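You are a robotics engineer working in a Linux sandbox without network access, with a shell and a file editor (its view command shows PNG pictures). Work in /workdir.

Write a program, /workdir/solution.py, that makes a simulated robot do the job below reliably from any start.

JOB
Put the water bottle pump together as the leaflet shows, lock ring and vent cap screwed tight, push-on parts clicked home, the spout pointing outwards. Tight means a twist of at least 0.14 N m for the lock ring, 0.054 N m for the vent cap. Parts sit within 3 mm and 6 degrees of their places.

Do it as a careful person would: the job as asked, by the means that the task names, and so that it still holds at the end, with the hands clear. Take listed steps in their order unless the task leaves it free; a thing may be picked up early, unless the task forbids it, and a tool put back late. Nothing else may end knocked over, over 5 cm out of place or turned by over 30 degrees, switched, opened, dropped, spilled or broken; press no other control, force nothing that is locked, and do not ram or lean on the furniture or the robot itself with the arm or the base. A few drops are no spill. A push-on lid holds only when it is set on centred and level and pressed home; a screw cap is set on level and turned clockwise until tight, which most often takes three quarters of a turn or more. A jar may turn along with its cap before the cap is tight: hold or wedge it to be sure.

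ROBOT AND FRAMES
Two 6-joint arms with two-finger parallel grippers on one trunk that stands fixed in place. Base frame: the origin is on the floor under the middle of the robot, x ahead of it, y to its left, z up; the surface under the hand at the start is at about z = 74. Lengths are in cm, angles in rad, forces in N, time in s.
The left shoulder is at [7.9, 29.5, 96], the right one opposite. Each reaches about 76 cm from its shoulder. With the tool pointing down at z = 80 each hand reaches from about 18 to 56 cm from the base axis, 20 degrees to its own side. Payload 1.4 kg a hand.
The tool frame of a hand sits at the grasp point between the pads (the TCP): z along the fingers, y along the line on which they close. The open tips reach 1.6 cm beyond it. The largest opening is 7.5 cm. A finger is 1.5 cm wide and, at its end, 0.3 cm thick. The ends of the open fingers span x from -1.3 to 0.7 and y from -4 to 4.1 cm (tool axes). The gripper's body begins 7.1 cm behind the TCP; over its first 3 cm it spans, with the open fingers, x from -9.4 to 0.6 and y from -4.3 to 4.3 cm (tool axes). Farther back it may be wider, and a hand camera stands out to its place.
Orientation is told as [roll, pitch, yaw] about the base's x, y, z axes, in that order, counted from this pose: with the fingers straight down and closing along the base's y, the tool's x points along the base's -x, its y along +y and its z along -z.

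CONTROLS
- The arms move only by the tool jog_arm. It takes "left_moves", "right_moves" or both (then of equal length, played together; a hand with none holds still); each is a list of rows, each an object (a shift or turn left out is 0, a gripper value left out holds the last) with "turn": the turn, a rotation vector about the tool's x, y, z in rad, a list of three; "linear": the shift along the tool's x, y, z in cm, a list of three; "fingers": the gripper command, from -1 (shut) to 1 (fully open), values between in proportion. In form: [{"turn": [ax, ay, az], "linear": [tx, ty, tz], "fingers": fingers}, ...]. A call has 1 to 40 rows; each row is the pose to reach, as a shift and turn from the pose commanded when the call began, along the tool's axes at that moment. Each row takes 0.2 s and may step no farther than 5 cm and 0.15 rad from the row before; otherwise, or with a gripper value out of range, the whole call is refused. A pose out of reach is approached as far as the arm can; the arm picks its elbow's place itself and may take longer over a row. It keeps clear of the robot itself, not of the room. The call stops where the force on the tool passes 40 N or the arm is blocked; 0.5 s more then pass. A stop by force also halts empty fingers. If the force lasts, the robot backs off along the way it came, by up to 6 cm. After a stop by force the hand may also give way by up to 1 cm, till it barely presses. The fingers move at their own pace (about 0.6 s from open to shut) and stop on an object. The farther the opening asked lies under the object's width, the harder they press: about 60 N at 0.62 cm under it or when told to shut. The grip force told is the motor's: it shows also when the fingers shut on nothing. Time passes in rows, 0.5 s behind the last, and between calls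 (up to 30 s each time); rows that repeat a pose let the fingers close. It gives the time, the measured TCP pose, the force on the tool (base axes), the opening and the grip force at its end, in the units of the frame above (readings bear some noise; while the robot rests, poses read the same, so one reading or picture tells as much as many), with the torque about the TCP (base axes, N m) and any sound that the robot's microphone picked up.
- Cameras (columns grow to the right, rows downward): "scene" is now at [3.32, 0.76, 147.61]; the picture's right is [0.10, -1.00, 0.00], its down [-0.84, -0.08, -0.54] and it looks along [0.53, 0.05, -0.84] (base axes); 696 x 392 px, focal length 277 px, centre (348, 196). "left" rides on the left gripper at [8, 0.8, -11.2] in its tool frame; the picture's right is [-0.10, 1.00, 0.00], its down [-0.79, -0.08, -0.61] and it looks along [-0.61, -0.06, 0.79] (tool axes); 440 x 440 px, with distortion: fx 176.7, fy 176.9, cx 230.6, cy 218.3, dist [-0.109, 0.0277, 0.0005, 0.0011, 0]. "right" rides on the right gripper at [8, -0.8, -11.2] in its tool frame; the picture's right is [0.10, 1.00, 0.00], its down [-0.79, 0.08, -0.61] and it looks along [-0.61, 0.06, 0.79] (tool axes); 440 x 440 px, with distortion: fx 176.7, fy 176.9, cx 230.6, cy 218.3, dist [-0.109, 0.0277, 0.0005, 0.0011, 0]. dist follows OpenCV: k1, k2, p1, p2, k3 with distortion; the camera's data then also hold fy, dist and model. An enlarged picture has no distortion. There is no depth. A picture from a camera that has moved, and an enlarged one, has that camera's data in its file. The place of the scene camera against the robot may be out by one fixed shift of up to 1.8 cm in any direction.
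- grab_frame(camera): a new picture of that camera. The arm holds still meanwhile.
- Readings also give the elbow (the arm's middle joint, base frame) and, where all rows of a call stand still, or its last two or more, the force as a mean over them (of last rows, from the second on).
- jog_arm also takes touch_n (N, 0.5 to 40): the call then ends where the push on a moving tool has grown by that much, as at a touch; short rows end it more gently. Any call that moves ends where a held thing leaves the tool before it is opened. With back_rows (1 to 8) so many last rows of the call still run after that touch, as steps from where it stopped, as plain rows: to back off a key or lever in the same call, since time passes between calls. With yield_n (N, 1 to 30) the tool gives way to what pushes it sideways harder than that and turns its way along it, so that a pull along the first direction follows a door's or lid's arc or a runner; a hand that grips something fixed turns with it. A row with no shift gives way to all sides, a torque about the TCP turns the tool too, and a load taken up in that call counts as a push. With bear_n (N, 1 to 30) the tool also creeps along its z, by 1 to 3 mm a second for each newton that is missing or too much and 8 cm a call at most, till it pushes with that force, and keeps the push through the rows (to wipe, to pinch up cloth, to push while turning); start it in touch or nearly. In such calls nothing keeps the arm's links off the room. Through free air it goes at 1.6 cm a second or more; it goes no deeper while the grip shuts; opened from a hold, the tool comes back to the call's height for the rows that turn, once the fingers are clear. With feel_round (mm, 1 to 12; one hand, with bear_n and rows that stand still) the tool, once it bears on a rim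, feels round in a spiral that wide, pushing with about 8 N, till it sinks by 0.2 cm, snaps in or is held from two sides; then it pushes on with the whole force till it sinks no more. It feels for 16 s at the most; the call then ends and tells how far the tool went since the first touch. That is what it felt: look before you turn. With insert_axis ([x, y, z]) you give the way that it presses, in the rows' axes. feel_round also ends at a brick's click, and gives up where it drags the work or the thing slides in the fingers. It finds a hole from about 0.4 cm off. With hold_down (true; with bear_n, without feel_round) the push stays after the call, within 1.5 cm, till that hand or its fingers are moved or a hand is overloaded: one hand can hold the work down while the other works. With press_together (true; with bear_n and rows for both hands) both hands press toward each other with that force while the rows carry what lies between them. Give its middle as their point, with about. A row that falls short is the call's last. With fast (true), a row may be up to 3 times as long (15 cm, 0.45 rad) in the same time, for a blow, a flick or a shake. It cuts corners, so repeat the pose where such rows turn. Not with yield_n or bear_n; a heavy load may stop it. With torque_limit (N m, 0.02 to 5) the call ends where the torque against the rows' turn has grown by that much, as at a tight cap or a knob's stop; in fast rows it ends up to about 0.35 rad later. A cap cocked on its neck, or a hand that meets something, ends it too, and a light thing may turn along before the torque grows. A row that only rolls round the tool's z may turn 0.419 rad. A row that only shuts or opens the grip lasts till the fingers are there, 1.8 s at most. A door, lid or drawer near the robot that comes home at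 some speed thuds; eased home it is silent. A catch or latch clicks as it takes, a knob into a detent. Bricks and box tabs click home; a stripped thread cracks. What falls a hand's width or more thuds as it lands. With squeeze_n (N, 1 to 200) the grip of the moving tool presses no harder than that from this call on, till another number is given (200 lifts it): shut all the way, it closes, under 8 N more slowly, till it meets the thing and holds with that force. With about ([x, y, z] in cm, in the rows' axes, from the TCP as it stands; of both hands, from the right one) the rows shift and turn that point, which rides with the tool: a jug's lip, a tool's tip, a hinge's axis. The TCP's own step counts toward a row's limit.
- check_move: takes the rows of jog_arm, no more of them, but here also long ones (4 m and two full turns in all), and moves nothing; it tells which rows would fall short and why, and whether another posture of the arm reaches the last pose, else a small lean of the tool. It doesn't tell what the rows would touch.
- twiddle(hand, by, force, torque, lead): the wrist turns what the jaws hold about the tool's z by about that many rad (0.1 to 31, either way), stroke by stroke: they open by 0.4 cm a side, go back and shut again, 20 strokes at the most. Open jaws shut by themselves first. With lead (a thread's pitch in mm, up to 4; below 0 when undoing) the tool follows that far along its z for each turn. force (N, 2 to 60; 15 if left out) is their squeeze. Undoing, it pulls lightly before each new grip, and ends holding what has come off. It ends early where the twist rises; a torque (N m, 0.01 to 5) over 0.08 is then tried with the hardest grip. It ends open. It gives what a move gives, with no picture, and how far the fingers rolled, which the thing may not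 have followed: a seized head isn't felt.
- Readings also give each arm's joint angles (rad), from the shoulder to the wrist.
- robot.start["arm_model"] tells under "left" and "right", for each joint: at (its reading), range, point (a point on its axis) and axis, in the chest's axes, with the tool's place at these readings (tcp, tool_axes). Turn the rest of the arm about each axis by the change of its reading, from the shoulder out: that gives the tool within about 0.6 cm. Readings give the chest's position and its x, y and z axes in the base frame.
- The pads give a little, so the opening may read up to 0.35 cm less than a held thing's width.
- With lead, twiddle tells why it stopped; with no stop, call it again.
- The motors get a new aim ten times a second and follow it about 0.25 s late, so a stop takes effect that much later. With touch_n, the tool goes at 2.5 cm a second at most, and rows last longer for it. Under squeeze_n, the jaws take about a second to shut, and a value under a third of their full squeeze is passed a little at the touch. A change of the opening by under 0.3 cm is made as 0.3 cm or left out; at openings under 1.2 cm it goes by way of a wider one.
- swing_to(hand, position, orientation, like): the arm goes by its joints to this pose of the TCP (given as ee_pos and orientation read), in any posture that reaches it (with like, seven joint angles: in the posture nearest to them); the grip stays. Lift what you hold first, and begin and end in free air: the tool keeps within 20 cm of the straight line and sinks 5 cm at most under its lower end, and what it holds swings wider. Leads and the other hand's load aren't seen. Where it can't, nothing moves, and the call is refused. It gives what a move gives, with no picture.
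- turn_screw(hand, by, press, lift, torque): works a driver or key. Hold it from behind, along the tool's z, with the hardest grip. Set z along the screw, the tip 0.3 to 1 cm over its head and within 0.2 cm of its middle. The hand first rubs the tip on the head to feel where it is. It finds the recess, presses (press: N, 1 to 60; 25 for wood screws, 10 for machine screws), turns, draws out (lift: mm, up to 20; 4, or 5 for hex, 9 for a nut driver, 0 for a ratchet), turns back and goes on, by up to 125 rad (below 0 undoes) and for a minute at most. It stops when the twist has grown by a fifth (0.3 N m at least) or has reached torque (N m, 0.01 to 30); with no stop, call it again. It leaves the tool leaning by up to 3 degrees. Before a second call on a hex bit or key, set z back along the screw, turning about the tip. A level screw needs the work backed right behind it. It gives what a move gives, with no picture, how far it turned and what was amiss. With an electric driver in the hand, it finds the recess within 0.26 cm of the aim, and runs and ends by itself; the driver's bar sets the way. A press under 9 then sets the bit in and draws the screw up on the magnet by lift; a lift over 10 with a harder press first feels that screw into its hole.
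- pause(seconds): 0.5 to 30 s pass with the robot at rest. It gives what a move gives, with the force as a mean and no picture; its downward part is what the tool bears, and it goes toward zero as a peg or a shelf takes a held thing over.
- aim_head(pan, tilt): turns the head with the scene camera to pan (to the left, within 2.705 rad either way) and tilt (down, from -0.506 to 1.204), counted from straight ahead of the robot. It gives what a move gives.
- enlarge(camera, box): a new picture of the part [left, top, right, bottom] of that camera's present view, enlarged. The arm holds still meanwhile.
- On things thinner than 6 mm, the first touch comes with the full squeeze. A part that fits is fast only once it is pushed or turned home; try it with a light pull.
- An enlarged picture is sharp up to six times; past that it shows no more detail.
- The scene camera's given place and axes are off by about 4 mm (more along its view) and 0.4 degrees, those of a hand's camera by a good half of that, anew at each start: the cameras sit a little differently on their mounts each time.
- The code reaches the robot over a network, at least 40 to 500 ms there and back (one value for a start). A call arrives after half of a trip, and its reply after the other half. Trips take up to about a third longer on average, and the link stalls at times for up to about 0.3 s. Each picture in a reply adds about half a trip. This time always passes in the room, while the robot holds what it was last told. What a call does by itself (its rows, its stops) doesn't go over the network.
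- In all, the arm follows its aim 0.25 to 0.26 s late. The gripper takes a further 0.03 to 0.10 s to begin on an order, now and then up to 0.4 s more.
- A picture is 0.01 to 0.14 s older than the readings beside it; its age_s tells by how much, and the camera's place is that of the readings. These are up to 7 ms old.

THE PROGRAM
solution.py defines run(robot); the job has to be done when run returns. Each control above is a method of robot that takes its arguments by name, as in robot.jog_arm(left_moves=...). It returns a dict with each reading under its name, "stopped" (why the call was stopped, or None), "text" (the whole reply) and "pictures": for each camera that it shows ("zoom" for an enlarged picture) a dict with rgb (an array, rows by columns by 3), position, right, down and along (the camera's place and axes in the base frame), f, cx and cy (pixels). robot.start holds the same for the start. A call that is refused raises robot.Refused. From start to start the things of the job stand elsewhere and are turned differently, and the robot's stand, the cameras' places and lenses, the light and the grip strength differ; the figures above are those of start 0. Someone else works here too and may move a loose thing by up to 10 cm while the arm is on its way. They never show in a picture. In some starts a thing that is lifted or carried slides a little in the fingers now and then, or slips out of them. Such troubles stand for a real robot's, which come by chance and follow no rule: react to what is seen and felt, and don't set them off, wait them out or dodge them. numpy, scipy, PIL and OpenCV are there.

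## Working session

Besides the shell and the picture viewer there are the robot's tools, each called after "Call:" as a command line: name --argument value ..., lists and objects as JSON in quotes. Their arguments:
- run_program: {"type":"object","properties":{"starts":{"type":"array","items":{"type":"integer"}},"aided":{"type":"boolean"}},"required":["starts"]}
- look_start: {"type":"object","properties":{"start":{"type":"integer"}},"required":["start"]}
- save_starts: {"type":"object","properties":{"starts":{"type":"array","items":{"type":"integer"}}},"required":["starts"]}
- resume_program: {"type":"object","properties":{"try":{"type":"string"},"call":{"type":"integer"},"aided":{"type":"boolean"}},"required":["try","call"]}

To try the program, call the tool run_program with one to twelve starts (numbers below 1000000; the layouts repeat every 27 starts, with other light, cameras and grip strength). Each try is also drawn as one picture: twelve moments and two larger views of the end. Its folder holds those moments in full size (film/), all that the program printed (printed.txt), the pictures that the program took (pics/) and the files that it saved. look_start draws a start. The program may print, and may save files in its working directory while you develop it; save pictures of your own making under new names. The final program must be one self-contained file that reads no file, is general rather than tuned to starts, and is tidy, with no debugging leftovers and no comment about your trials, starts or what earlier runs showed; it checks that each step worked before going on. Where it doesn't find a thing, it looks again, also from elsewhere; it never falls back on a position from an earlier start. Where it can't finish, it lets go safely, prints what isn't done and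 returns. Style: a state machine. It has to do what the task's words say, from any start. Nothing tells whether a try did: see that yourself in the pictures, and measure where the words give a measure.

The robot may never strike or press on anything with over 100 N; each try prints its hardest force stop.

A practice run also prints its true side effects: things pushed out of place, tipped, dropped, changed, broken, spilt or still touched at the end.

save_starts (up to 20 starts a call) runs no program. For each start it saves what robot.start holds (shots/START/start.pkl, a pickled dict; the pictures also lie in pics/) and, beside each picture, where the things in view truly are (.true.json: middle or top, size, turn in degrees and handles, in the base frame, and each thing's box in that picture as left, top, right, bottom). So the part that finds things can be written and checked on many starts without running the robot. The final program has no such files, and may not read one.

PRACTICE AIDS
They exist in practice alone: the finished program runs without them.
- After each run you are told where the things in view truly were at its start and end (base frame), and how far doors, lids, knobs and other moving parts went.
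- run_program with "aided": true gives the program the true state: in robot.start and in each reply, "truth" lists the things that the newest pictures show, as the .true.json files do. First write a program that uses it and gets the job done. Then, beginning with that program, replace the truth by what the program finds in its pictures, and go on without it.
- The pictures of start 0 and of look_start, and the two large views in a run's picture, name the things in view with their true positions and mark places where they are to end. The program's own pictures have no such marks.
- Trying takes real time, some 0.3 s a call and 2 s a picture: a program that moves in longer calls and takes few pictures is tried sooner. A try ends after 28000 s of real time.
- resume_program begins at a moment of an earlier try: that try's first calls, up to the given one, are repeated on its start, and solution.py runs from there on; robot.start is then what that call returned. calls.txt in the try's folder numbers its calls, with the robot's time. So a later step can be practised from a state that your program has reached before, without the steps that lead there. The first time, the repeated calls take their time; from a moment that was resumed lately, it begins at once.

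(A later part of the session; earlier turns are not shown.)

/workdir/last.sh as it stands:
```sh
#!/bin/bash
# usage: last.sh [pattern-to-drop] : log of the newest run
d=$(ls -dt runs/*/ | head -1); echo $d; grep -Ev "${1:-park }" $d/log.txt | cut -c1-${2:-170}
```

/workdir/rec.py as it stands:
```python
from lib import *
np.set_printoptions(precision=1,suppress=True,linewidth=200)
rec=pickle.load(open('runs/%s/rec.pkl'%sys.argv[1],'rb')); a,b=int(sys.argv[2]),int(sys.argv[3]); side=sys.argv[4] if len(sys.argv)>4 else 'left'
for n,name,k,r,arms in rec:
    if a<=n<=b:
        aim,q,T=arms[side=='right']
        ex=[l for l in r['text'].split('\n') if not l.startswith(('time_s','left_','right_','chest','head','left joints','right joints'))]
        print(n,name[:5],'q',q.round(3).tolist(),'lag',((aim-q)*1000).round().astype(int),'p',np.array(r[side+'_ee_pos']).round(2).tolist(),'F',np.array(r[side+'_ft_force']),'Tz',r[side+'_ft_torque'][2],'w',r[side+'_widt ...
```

```bash
cd /workdir; ./last.sh 'park | s (dish)|hover' | tail -100
```

```text
[905 1234]   fit#18 l spout 0.87 107 [-0.12  0.14 -0.01] [ 1.3 -1.  -0.8]
[909 1241]   descend [-0.22 -0.12 -0.03  0.29  0.73 -0.11] F [-1.  2.  5. 11.  2.  9.]
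[911 1243] STATE survey spout real 58
[914 1248]   fit#19 s pump body 0.81 739 [ 0.05 -0.03 -0.07] [-0.3 -0.2 -0. ]
[916 1248]   fit#21 s spout 0.70 169 [ 0.2   0.16 -0.09] [-0.5  0.2  0.1]
[917 1248]   fit#22 s press top 0.86 193 [-0.01  0.01  0.02] [-0.1 -0.2 -0. ]
[917 1248] STATE fetch spout real 62
[917 1248]  station spout -> right
[917 1248]  take spout left 0.67
[919 1254]   fit#23 l spout 0.78 255 [0.15 0.25 0.04] [0.1 0.2 0.4]
[922 1257]   fit#24 l spout 0.72 346 [-0.01 -0.06 -0.1 ] [-0.2  0.5 -0.2]
[924 1260]   descend [-0.2   0.11 -0.05  0.86 -0.14  1.05] F [ 0.  1.  3.  1. 12.  2.]
[926 1264]  hand_over left
[927 1264]   fit#25 l spout 0.82 243 [-0.07 -0.13  0.82] [11.2 12.3  1.7]
[927 1264] TROUBLE Setback("the spout can't be handed over as it is held") hand_over < bring < fetch
[927 1264] STATE recover spout real 70
[928 1265]  let_go
[930 1265]   fit#26 s pump body 0.81 739 [ 0.05 -0.03 -0.08] [-0.2 -0.2  0. ]
[931 1265]   fit#27 s press top 0.86 193 [-0.01  0.01  0.01] [-0.1 -0.1 -0. ]
[931 1265]  put_away left
[931 1265]  put_down left 
[933 1266]   fit#28 l spout 0.83 230 [ 0.13 -0.08 -0.02] [-0.3 -0.2 -0.1]
[938 1276]   descend [ 0.01 -0.16  0.03 -0.11  0.48 -0.03] F [-1.  1.  5.  4.  3.  0.]
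[941 1282] STATE survey spout real 79
[943 1282]   fit#29 s pump body 0.81 739 [ 0.05 -0.03 -0.08] [-0.2 -0.1  0. ]
[945 1282]   fit#31 s spout 0.69 170 [ 0.01 -0.03 -0.09] [-0.5  0.2  0.8]
[946 1282]   fit#32 s press top 0.86 193 [-0.01  0.01  0.01] [-0.1 -0.1 -0. ]
[946 1282] STATE fetch spout real 81
[946 1282]  station spout -> right
[946 1282]  take spout left 0.67
[948 1287]   fit#33 l spout 0.80 261 [0.07 0.13 0.02] [-0.1  0.3  0.2]
[951 1290]   fit#34 l spout 0.72 350 [ 0.01 -0.01 -0.05] [-0.1  0.4 -0.1]
[954 1294]   descend [-0.07  0.01 -0.01  0.4  -0.52  1.37] F [-0. -0.  3. -2. 12.  7.]
[956 1298]  hand_over left
[957 1298]   fit#35 l spout 0.83 227 [ 0.18 -0.21  0.89] [10.4 11.4  1.8]
[959 1305]   fit#36 l spout 0.87 213 [-0.1   0.1   0.13] [-0.3  0.3  0.1]
[960 1305]   fit#37 s spout 0.84 184 [ 0.15 -0.16 -0.07] [ 0.6  0.1 -0.1]
[960 1305]  take spout right 0.00
[962 1311]   fit#38 r spout 0.81 210 [-0.17  0.19  0.05] [1.1 1.1 0.3]
[966 1316]   fit#39 r spout 0.82 264 [-0.07 -0.08 -0.01] [0.4 0.8 0.2]
[968 1320]   descend [-0.06  0.04 -0.28 -0.26 -0.08 -0.6 ] F [-1. -1.  2.  5.  6.  2.]
[972 1329] STATE fit spout real 107
[973 1331]  hold left spout
[975 1334]   fit#40 l pump body 0.79 600 [ 0.09 -0.03 -0.07] [-0.3 -0.  -0.1]
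[978 1340]   fit#41 l pump body 0.53 354 [-0.13  0.02 -0.03] [-0.  -0.  -1.2]
[981 1346]   descend [-0.15 -0.09  0.14  0.18  0.14  0.51] F [-3.  5.  3. 10.  0. -5.]
[983 1350]  land right 
[984 1350]   fit#42 r pump body 0.67 301 [-0.12 -0.13 -0.01] [0.4 0.4 2.3]
[985 1350]   fit#43 r spout 0.80 232 [-0.15 -0.07  0.2 ] [0.5 0.5 0.1]
[994 1367]   fit#44 r pump body 0.73 277 [ 0.19  0.19 -0.01] [ 0.1 -0.2  0.6]
[995 1367]   fit#45 r spout 0.84 229 [ 0.01 -0.02  0.06] [-0.1  0.2  0.2]
[996 1367]   fit#46 s pump body 0.69 375 [-0.    0.01 -0.07] [-0.  -0.2 -0.3]
[997 1367]   fit#47 s spout 0.90 12 [ 0.02 -0.06  0.03] [ 0.  -0.1 -0.2]
[998 1369]   descend [-0.01  0.03 -0.14 -0.31 -0.3   0.32] F [-2. -2.  2. -1. 10.  5.]
[1000 1371]  push right 
[1003 1376]    REPLY jog_arm None heard: snap
[1004 1378]  leave right
[1005 1379] STATE check spout real 157
[1006 1379]   fit#48 r pump body 0.63 330 [-0.11 -0.05 -0.03] [-0.   0.2 -0.1]
[1007 1379]   fit#49 r spout 0.81 285 [ 0.07 -0.01  0.08] [0.9 0.1 0.2]
[1009 1381]   fit#50 r pump body 0.67 456 [ 0.   -0.11 -0.  ] [ 0.2  0.3 -0.4]
[1010 1381]   fit#51 r spout 0.86 293 [ 0.07  0.01 -0.03] [ 0.2 -0.1 -0.3]
[1010 1381]  inspect right spout -> True
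[1010 1381]  off seat 0.01 -0.02 0.013 clicked True
[1010 1381] STATE advance spout real 163
[1011 1387]  let_go
[1014 1392] STATE survey press top real 172
[1017 1396]   fit#52 s pump body 0.77 769 [-0.17  0.32 -0.09] [-0.5 -0.5  4.3]
[1018 1396]   fit#54 s press top 0.78 184 [-0.01  0.01  0.02] [-0.1 -0.1 -0.1]
[1018 1396] STATE fetch press top real 174
[1018 1396]  station press top -> right
[1018 1396]  take press top right 0.00
[1020 1400]   fit#55 r press top 0.88 430 [0.05 0.17 0.23] [ 0.3 -0.3  7.1]
[1026 1410]   fit#56 r press top 0.82 630 [-0.11 -0.07  0.06] [ 0.5 -0.   0.7]
[1028 1413]   descend [-0.14 -0.01 -0.03 -0.47  0.4  -0.44] F [-5. -0.  2.  4. 11. -6.]
[1030 1417] STATE fit press top real 181
[1031 1421]  land right 
[1032 1421]   fit#57 r pump body 0.71 417 [-0.12  0.06 -0.09] [0.2 0.1 0.7]
[1033 1421]   fit#58 r press top 0.85 570 [0.07 0.14 0.09] [0.3 0.3 0. ]
[1037 1427]   fit#59 r pump body 0.74 402 [ 0.01 -0.02 -0.08] [0.  0.1 0.5]
[1038 1427]   fit#60 r press top 0.84 583 [-0.1  -0.06  0.03] [0.1 0.2 0. ]
[1039 1427]   fit#61 s pump body 0.74 590 [ 0.07 -0.01 -0.1 ] [-0.1 -0.4  0.1]
[1040 1427]   fit#62 s press top 0.87 56 [-0.    0.04 -0.09] [-0.1 -0.7 -0. ]
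[1045 1436]   fit#63 r pump body 0.74 397 [-0.02  0.01 -0.07] [0.1 0.1 0.4]
[1046 1436]   fit#64 r press top 0.85 593 [-0.02  0.01  0.06] [-0.   0.4  0. ]
[1047 1438]   descend [-0.03 -0.01 -0.05  0.21 -0.37 -0.36] F [-1. -1.  2. -1. 12.  3.]
[1050 1440]  push right 
[1053 1446]    REPLY jog_arm None heard: snap
[1054 1447]  leave right
[1055 1448] STATE check press top real 212
[1056 1448]   fit#65 r pump body 0.76 338 [ 0.04 -0.01 -0.04] [ 0.1 -0.   0.2]
[1057 1448]   fit#66 r press top 0.84 635 [ 0.01 -0.02  0.03] [0.5 0.6 0. ]
[1059 1450]   fit#67 r pump body 0.76 345 [-0.02  0.01 -0.05] [0.1 0.2 0.2]
[1060 1450]   fit#68 r press top 0.85 593 [0.03 0.05 0.  ] [ 0.1 -0.1 -0. ]
[1060 1450]  inspect right press top -> True
[1060 1450]  off seat 0.07 0.17 0.011 clicked True
[1060 1450] STATE advance press top real 214
[1061 1454]  let_go
[1061 1454] STATE finish  real 215
[1061 1454] real 215 s
```

View /workdir/runs/030_start0/film.png

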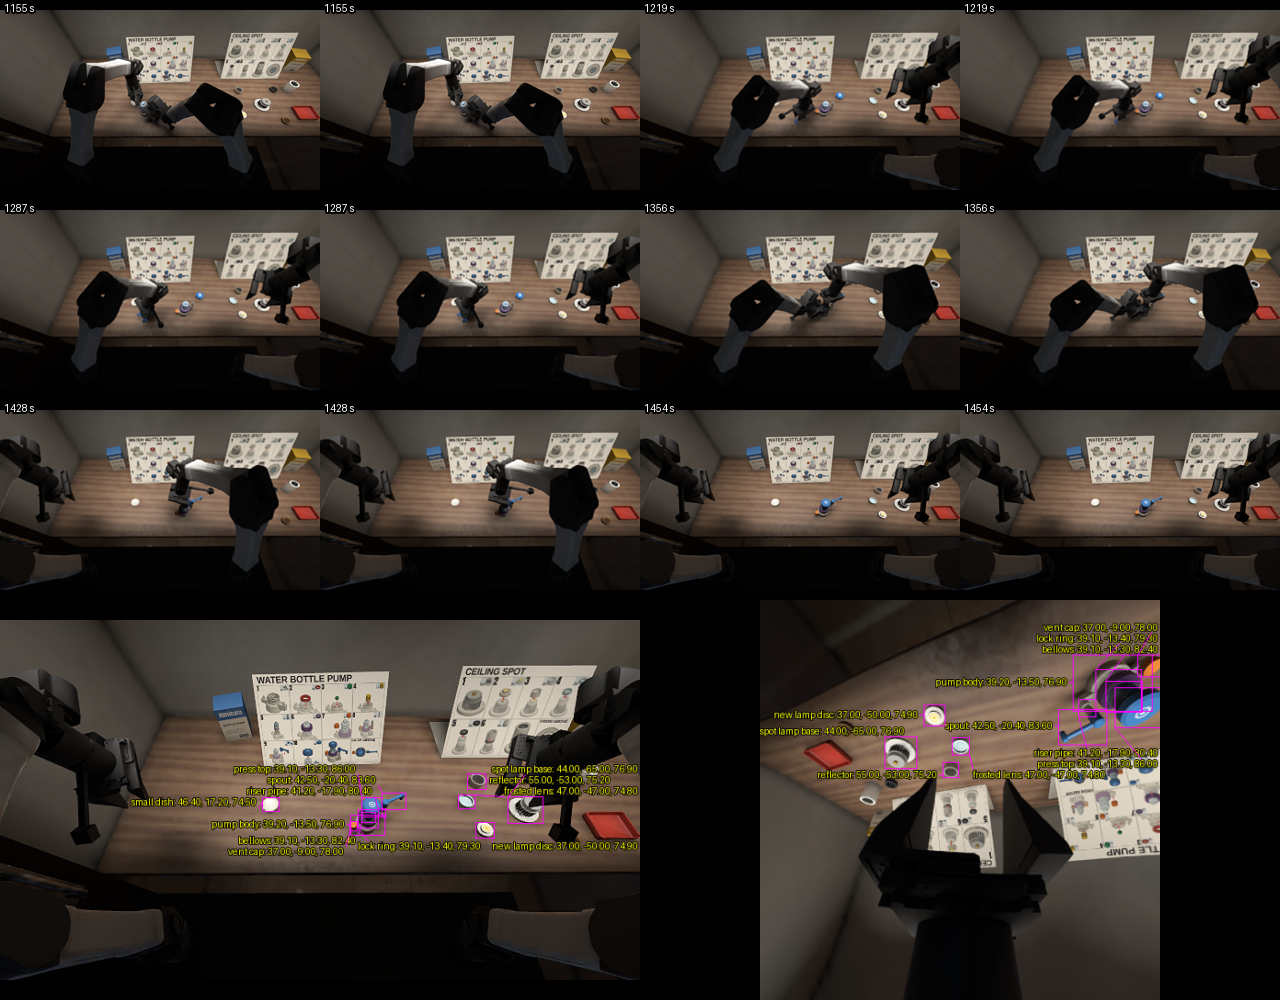

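```bash
cd /workdir; ./last.sh 'park | s (dish)' | head -45; grep -n "hover" runs/030_start0/log.txt | tail -12 | cut -c1-150; python rec.py 030_start0 985 998 right | cut -c1-150
```

```text
runs/030_start0/
[850 0] STATE check riser pipe real 1
[851 0]   fit#1 l pump body 0.73 349 [0.01 0.01 0.07] [-0.  -0.2 -0.1]
[852 0]   fit#2 l riser pipe 0.70 309 [-0.05 -0.03  0.08] [-0.2  0.1  0. ]
[854 1158]   fit#3 l pump body 0.69 386 [-0.11  0.04  0.07] [-0.   0.  -0.1]
[855 1158]   fit#4 l riser pipe 0.77 247 [ 0.08 -0.03 -0.06] [-0.2  0.1 -0. ]
[855 1158]  inspect left riser pipe -> True
[855 1158]  off seat 0.05 -0.03 0.004 clicked True
[855 1158] STATE advance riser pipe real 6
[857 1162]  let_go
[860 1167] STATE survey spout real 13
[863 1171]   fit#5 s pump body 0.79 711 [ 0.02  0.   -0.07] [ 0.1 -0.3 -0.1]
[864 1171]   fit#7 s spout 0.75 169 [ 0.08  0.   -0.21] [0.4 0.4 0.1]
[865 1171]   fit#8 s press top 0.86 193 [-0.02  0.01  0.02] [-0.1 -0.2 -0.1]
[865 1171] STATE fetch spout real 15
[865 1171]  move pump body 
[865 1171]  take pump body right 0.40
[867 1175]   fit#9 r pump body 0.72 477 [ 0.14 -0.21 -0.07] [0.4 0.2 0. ]
[869 1180]   hover r 1 calls; miss [-0.09  0.05  0.  ] [ 0.5 -0.   0.3] up 30 lag [ 4 25 16 -6 13 12]
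[870 1180]   fit#10 r pump body 0.75 521 [-0.1   0.12  0.05] [0.3 0.3 0.5]
[875 1191]   hover r 5 calls; miss [ 0.04 -0.06  0.01] [0.6 0.1 0.2] up 21 lag [  5  17  16 -11  13  11]
[876 1192]   descend [-0.11 -0.02 -0.21 -0.65 -0.04 -0.27] F [-1. -2.  3. -1.  8. 10.]
[878 1195]  put_down right 
[880 1200]   fit#11 r pump body 0.70 500 [ 0.08 -0.06  0.05] [-0.1 -0.9 -0.3]
[882 1204]   hover r 1 calls; miss [-0.07 -0.22  0.11] [ 0.5  0.1 -0.5] up 25 lag [  3  10  13  -7  17 -11]
[885 1207]   descend [ 0.21  0.3   0.08 -0.26 -0.63  0.6 ] F [-4. -3.  8. 16. 23. -5.]
[887 1210]  station spout -> 
[887 1210] STATE survey spout real 41
[890 1214]   fit#12 s pump body 0.80 738 [ 0.62  0.5  -0.07] [-0.3 -0.2  0.3]
[892 1214]   fit#14 s spout 0.74 169 [ 0.08  0.   -0.2 ] [0.4 0.4 0.1]
[893 1214]   fit#15 s press top 0.86 193 [-0.01  0.01  0.02] [-0.1 -0.2  0.1]
[893 1214] STATE fetch spout real 45
[893 1214]  station spout -> right
[893 1214]  move spout 
[893 1214]  take spout left 0.00
[895 1219]   fit#16 l spout 0.74 221 [ 0.26  0.06 -0.09] [0.3 0.  0.7]
[897 1222]   hover l 1 calls; miss [ 0.16 -0.16 -0.13] [-0.9 -0.4  0.1] up 30 lag [  5  23  10 -18  14  15]
[898 1222]   fit#17 l spout 0.76 258 [-0.09 -0.19 -0.02] [0.  0.3 0.1]
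[900 1226]   hover l 2 calls; miss [ 0.1  -0.02 -0.05] [-0.6  0.1  0.2] up 29 lag [  5  21   9 -12  12   9]
[901 1227]   descend [-0.08  0.01  0.08  0.48 -0.07 -0.22] F [ 0.  1.  3.  2.  9. -6.]
[903 1231]  put_down left 
[905 1234]   fit#18 l spout 0.87 107 [-0.12  0.14 -0.01] [ 1.3 -1.  -0.8]
[908 1240]   hover l 2 calls; miss [ 0.19  0.09 -0.07] [-0.3 -0.7  0. ] up 28 lag [  5  19  11 -14 -13 -13]
[909 1241]   descend [-0.22 -0.12 -0.03  0.29  0.73 -0.11] F [-1.  2.  5. 11.  2.  9.]
[911 1243] STATE survey spout real 58
82:[952 1293]   hover l 1 calls; miss [ 0.07 -0.05 -0.06] [-0.4  0.5 -1.4] up 27 lag [  8  22   6 -14  16  -4]
90:[965 1316]   hover r 2 calls; miss [ 0.02 -0.11  0.01] [-0.3  0.3  0.4] up 29 lag [ 3 14 10 -3 13  1]
92:[967 1319]   hover r 1 calls; miss [-0.02 -0.07  0.01] [-0.1  0.7  0.5] up 28 lag [ 3 12  9 -2 12  3]
97:[977 1340]   hover l 1 calls; miss [0.07 0.16 0.04] [ 0.2  0.2 -0.3] up 37 lag [  5  26 -14 -17  12   9]
99:[980 1345]   hover l 2 calls; miss [ 0.14  0.01 -0.04] [-0.3 -0.2 -0.6] up 32 lag [  5  26 -12 -22  12   9]
104:[993 1367]   hover r 7 calls; miss [-0.16 -0.15  0.08] [ 0.1  0.7 -0.3] up 31 lag [ 1 14  6  2 15  5]
109:[997 1367]   hover r 0 calls; miss [-0.02 -0.02  0.01] [ 0.2  0.5 -0.2] up 29 lag [ 1 14  6  2 15  5]
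131:[1025 1410]   hover r 4 calls; miss [ 0.22 -0.1  -0.11] [ 0.4 -0.4  0.1] up 32 lag [  1  27   3  -6  15 -12]
133:[1027 1412]   hover r 1 calls; miss [ 0.09 -0.03 -0.05] [ 0.5 -0.4  0.3] up 32 lag [  2  25   3 -13  15 -10]
139:[1036 1427]   hover r 2 calls; miss [ 0.05 -0.13  0.01] [-0.1  0.3 -0. ] up 27 lag [ 0 16  4 -5 11  5]
144:[1044 1436]   hover r 4 calls; miss [ 0.03  0.   -0.01] [-0.3  0.6  0.3] up 23 lag [ 4 17  1 -6 11  6]
147:[1046 1436]   hover r 0 calls; miss [ 0.03 -0.01 -0.01] [-0.3  0.5  0.3] up 24 lag [ 4 17  1 -6 11  6]
986 jog_a q [0.395, 0.419, 1.759, 0.941, 1.443, -1.579] lag [  5  17  18 -30  22 -18] p [40.92, -17.84, 86.61] F [ 0.2 -1.4  3.5] Tz -0.05 w 1.82 27.5
987 jog_a q [0.393, 0.419, 1.793, 0.881, 1.444, -1.585] lag [ 5 17  8 -8 20  7] p [41.27, -17.81, 85.85] F [ 1.  -0.7  2.1] Tz 0.05 w 1.82 27.6
988 jog_a q [0.395, 0.419, 1.793, 0.87, 1.448, -1.585] lag [ 4 17  7 -2 17  8] p [41.49, -17.69, 85.84] F [-1.8 -1.   1.6] Tz 0.06 w 1.82 27.4
989 jog_a q [0.4, 0.408, 1.794, 0.87, 1.448, -1.584] lag [ 1 17  7  1 17  7] p [41.52, -17.49, 86.23] F [ 0.  -0.5  2.1] Tz 0.1 w 1.82 27.3
990 jog_a q [0.398, 0.409, 1.794, 0.871, 1.448, -1.583] lag [ 2 16  7  2 17  6] p [41.52, -17.59, 86.2] F [-2.7 -1.4  1.5] Tz 0.07 w 1.82 28.2
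991 jog_a q [0.399, 0.41, 1.793, 0.877, 1.45, -1.584] lag [ 1 15  8 -3 15  7] p [41.39, -17.64, 86.16] F [-1.7 -2.6  1.4] Tz 0.12 w 1.82 27.7
992 jog_a q [0.398, 0.411, 1.794, 0.876, 1.45, -1.584] lag [ 1 14  7 -3 15  7] p [41.4, -17.65, 86.12] F [-1.3 -1.4  2.3] Tz 0.05 w 1.82 27.3
993 jog_a q [0.398, 0.411, 1.795, 0.87, 1.45, -1.583] lag [ 1 14  6  2 15  5] p [41.5, -17.61, 86.12] F [-3.  -2.3  1.8] Tz 0.07 w 1.82 27.5
998 jog_a q [0.399, 0.444, 1.794, 0.87, 1.45, -1.583] lag [ 1 21  7  1 14  6] p [41.2, -17.72, 84.96] F [-2.2 -1.8  1.7] Tz 0.05 w 1.82 27.1
```

```bash
cd /workdir && wc -l src/* exp/dev.py && cat mk.sh last.sh && cat exp/dev.py && cat off.py
```

```text
   102 src/a_geometry.py
   161 src/b_shapes.py
   139 src/c_parts.py
   141 src/d_fit.py
    62 src/e_chain.py
   143 src/f_belief.py
   292 src/g_arm.py
   340 src/h_sight.py
   140 src/i_plan.py
   215 src/j_hands.py
   235 src/k_bench.py
   215 src/l_fit.py
   157 src/m_job.py
   111 exp/dev.py
  2453 total
#!/bin/bash
# usage: mk.sh experiment.py  -> solution.py = src + experiment
cat src/*.py "$@" > solution.py; python -m py_compile solution.py
#!/bin/bash
# usage: last.sh [pattern-to-drop] : log of the newest run
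d=$(ls -dt runs/*/ | head -1); echo $d; grep -Ev "${1:-park }" $d/log.txt | cut -c1-${2:-170}


import pickle,time,traceback,os,builtins
np.set_printoptions(precision=2,suppress=True,linewidth=200)
LIMIT=400
KEEP=False
class Dev:
    def __init__(s): s.f=open('log.txt','w'); s.n=0; s.k=0; s.t=0; s.truth={}; s.rec=[]; s.t0=time.time(); s.made=0; s.job=None
D=None
def log(*a): D.f.write('[%d %.0f] '%(D.n,D.t)+' '.join(str(x) for x in a)+'\n'); D.f.flush()
class TooLong(BaseException): pass
_call=Link.call
def call(self,name,**k):
    D.made+=1
    if D.made>LIMIT: raise TooLong()
    r=_call(self,name,**k); D.n+=1; D.t=r.get('time_s',D.t)
    for t in r.get('truth') or []: D.truth[t['name']]=t
    if 'left_ee_pos' in r:
        D.rec.append((D.n,name,{a:b for a,b in k.items() if not a.endswith('moves')},{a:b for a,b in r.items() if a not in('pictures','truth')},[(a.aim.copy(),a.q.copy(),a.pose) for a in self.arms]))
        extra=[l for l in r['text'].split('\n') if l.strip() and not l.startswith(('time_s','left_','right_','left joints','right joints','chest','head pan','truth'))]
        if r['stopped'] or extra: log('   REPLY',name,r['stopped'],' | '.join(extra)[:300])
    return r
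Link.call=call
def overlay(view,things,screens,label,size=260):
    im=(255*(view.rgb[:,:,::-1]/255.)**.75).astype(np.uint8); L=Outline(view,things,screens)
    u=np.vstack([view.project(things[0][1][:3,3])[None],L.pixels]); c=(u.min(0)+u.max(0))/2; w=max((u.max(0)-u.min(0)).max()/2*1.15+10,50)
    s=size/(2*w)*(1 if view.camera.side=='scene' else -1); M=np.array([[s,0,size/2-s*c[0]],[0,s,size/2-s*c[1]]])
    im=cv2.warpAffine(im,M,(size,size),flags=cv2.INTER_CUBIC if abs(s)>1 else cv2.INTER_AREA)
    for p in L.pixels@M[:,:2].T+M[:,2]: cv2.circle(im,tuple((p*16).round().astype(int).tolist()),6,(0,255,0),-1,cv2.LINE_AA,4)
    cv2.putText(im,label,(3,12),0,.42,(0,255,255),1,cv2.LINE_AA); os.makedirs('ov',exist_ok=True); cv2.imwrite('ov/%03d.jpg'%D.k,im)
_fit=Sight.fit
def fit_(self,view,part,reach=0.):
    f=_fit(self,view,part,reach); D.k+=1; d=gap(f.T,part.pose); D.fit=f
    log('  fit#%d'%D.k,view.camera.side[0],part.kind.name,'%.2f'%f.score,f.count,d[:3],np.degrees(d[3:]).round(1))
    overlay(view,[(s,f.T@a) for s,a in part.shapes()],self.screens(view.camera,part),'%d %s %s %.2f'%(D.k,view.camera.side[0],part.kind.name,f.score))
    if KEEP or f.score<.55:
        v={k:x for k,x in view.__dict__.items() if k not in('camera','planes','directed')}
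        pickle.dump((v,view.camera.side,part.kind.name,part.pose,f.T,[(k.name,a) for k,a in part.members()],[(a.pose,a.width) for a in self.link.arms]),open('ov/%03d.pkl'%D.k,'wb'))
    return f
Sight.fit=fit_
def show(x): return x.kind.name if isinstance(x,Part) else x.side if isinstance(x,(Arm,Head)) else '%s %.2f'%(x.arm.side,x.slant) if isinstance(x,Grasp) else x.name if isinstance(x,Kind) else '%.2f'%x if isinstance(x,float) else str(x) if isinstance(x,(bool,np.bool_)) else ' '.join(map(show,x)) if isinstance(x,(list,tuple)) and len(x)<4 else ''
def traced(cls,*names,after=False):
    for name in names:
        def wrap_(fn,name):
            def g(self,*a,**k):
                if not after: log(' '+name,*map(show,a))
                r=fn(self,*a,**k)
                if after: log(' '+name,*map(show,a),'->',show(r))
                return r
            g.__name__=name
            return g
        setattr(cls,name,wrap_(getattr(cls,name),name))
traced(Job,'take','put_down','move','hold','let_go','land','hook','hand_over','push','leave','press','seek','put_away','point_outwards')
traced(Job,'station','stroke','inspect','calibrate',after=True)
traced(Sight,'search','calibrate_lens',after=True)
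_tinted=Sight.tinted
def tinted_(self,*a):
    r=_tinted(self,*a)
    if not r: log('  NOT TINTED')
    return r
Sight.tinted=tinted_
def miss_of(arm,T,point):
    return np.r_[apply(arm.pose@inv(T),point)-point,np.degrees(gap(arm.pose,T)[3:])]
_hover=Arm.hover
def hover_(self,T,point,*a,**k):
    n=D.n; r=_hover(self,T,point,*a,**k); q,m=self.nearest(T,point,np.arange(6)==1,np.ones(6))
    log('  hover',self.side[0],D.n-n,'calls; miss',m[:3],np.degrees(m[3:]).round(1),'up %.0f'%(1000*(q[1]-self.q[1])),'lag',((self.aim-self.q)*1000).round().astype(int)); return r
Arm.hover=hover_
_desc=Arm.descend
def desc_(self,T,point,*a,**k):
    r=_desc(self,T,point,*a,**k); log('  descend',miss_of(self,T,point),'F',self.wrench.round()); return r
Arm.descend=desc_
def checkpoint(job,name):
    r,tr=job.link.robot,job.troubles; job.link.robot=job.troubles=None
    class P(pickle.Pickler):
        def persistent_id(s,o): return o.name if isinstance(o,Kind) else ('cls',o.__name__) if isinstance(o,type) and globals().get(o.__name__) is o else None
    os.makedirs('cp',exist_ok=True); tb=job.sight.table
    if tb is not None: cells=tb.cells; tb.cells=cells.astype(np.float32); tb.wall_distance=tb.wall_distance.astype(np.float32)
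    with open('cp/%s.pkl'%name,'wb') as f: P(f).dump((job,D.n))
    if tb is not None: tb.cells=cells
    job.link.robot,job.troubles=r,tr
def restore(robot,path):
    kinds={k.name:k for k in (BODY,DISH,*STEPS)}
    class U(pickle.Unpickler):
        def persistent_load(s,i): return kinds[i] if isinstance(i,str) else globals()[i[1]]
    job,D.n=U(open(path,'rb')).load(); job.link.robot=robot; job.troubles=(Setback,getattr(robot,'Refused',Setback),ValueError); return job
def state_(name):
    fn=getattr(Job,name)
    def g(self):
        if name in('survey','fetch','fit','check','tighten','mend','recover'): checkpoint(self,'%d_%s'%(D.n,name))
        log('STATE',name,self.todo[0].name if self.todo else '','real %.0f'%(time.time()-D.t0))
        try: r=fn(self)
        except Exception as e:
            log('TROUBLE',repr(e),' < '.join(f.name for f in traceback.extract_tb(e.__traceback__)[::-1] if f.name!='g')[:150])
            if not isinstance(e,Setback): log(traceback.format_exc())
            raise
        if name=='check' and self.part.known: log(' off seat %.2f %.2f %.3f'%self.off_seat(self.part),'clicked',self.link.clicked)
        if name=='wake': log(' parts',[(p.kind.name.split()[-1],p.middle[:2].round().astype(int).tolist() if p.known else None) for p in self.parts.values()])
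        return r
    g.__name__=name; setattr(Job,name,g)
for _n in 'wake survey fetch fit check tighten mend advance recover finish give_up'.split(): state_(_n)
def dev_run(robot,fn):
    global D
    D=Dev()
    for t in robot.start.get('truth') or []: D.truth[t['name']]=t
    try: fn(robot)
    except BaseException: log(traceback.format_exc()); print('EXC',traceback.format_exc()[-300:])
    pickle.dump(D.rec,open('rec.pkl','wb')); log('real %.0f s'%(time.time()-D.t0))
_run=run
def main(robot): _run(robot)
def run(robot): dev_run(robot,main)
import glob,os
_src=''.join(open(f).read() for f in sorted(glob.glob('/workdir/src/*.py')))+open('/workdir/exp/dev.py').read()
exec(compile(_src,'all','exec'),globals())
os.makedirs('/workdir/tmp/o',exist_ok=True); os.chdir('/workdir/tmp/o'); D=Dev()
def parked(H):
    for a in H.arms: a.q=a.home.copy(); a.aim=a.q.copy(); a.width=7.5
```

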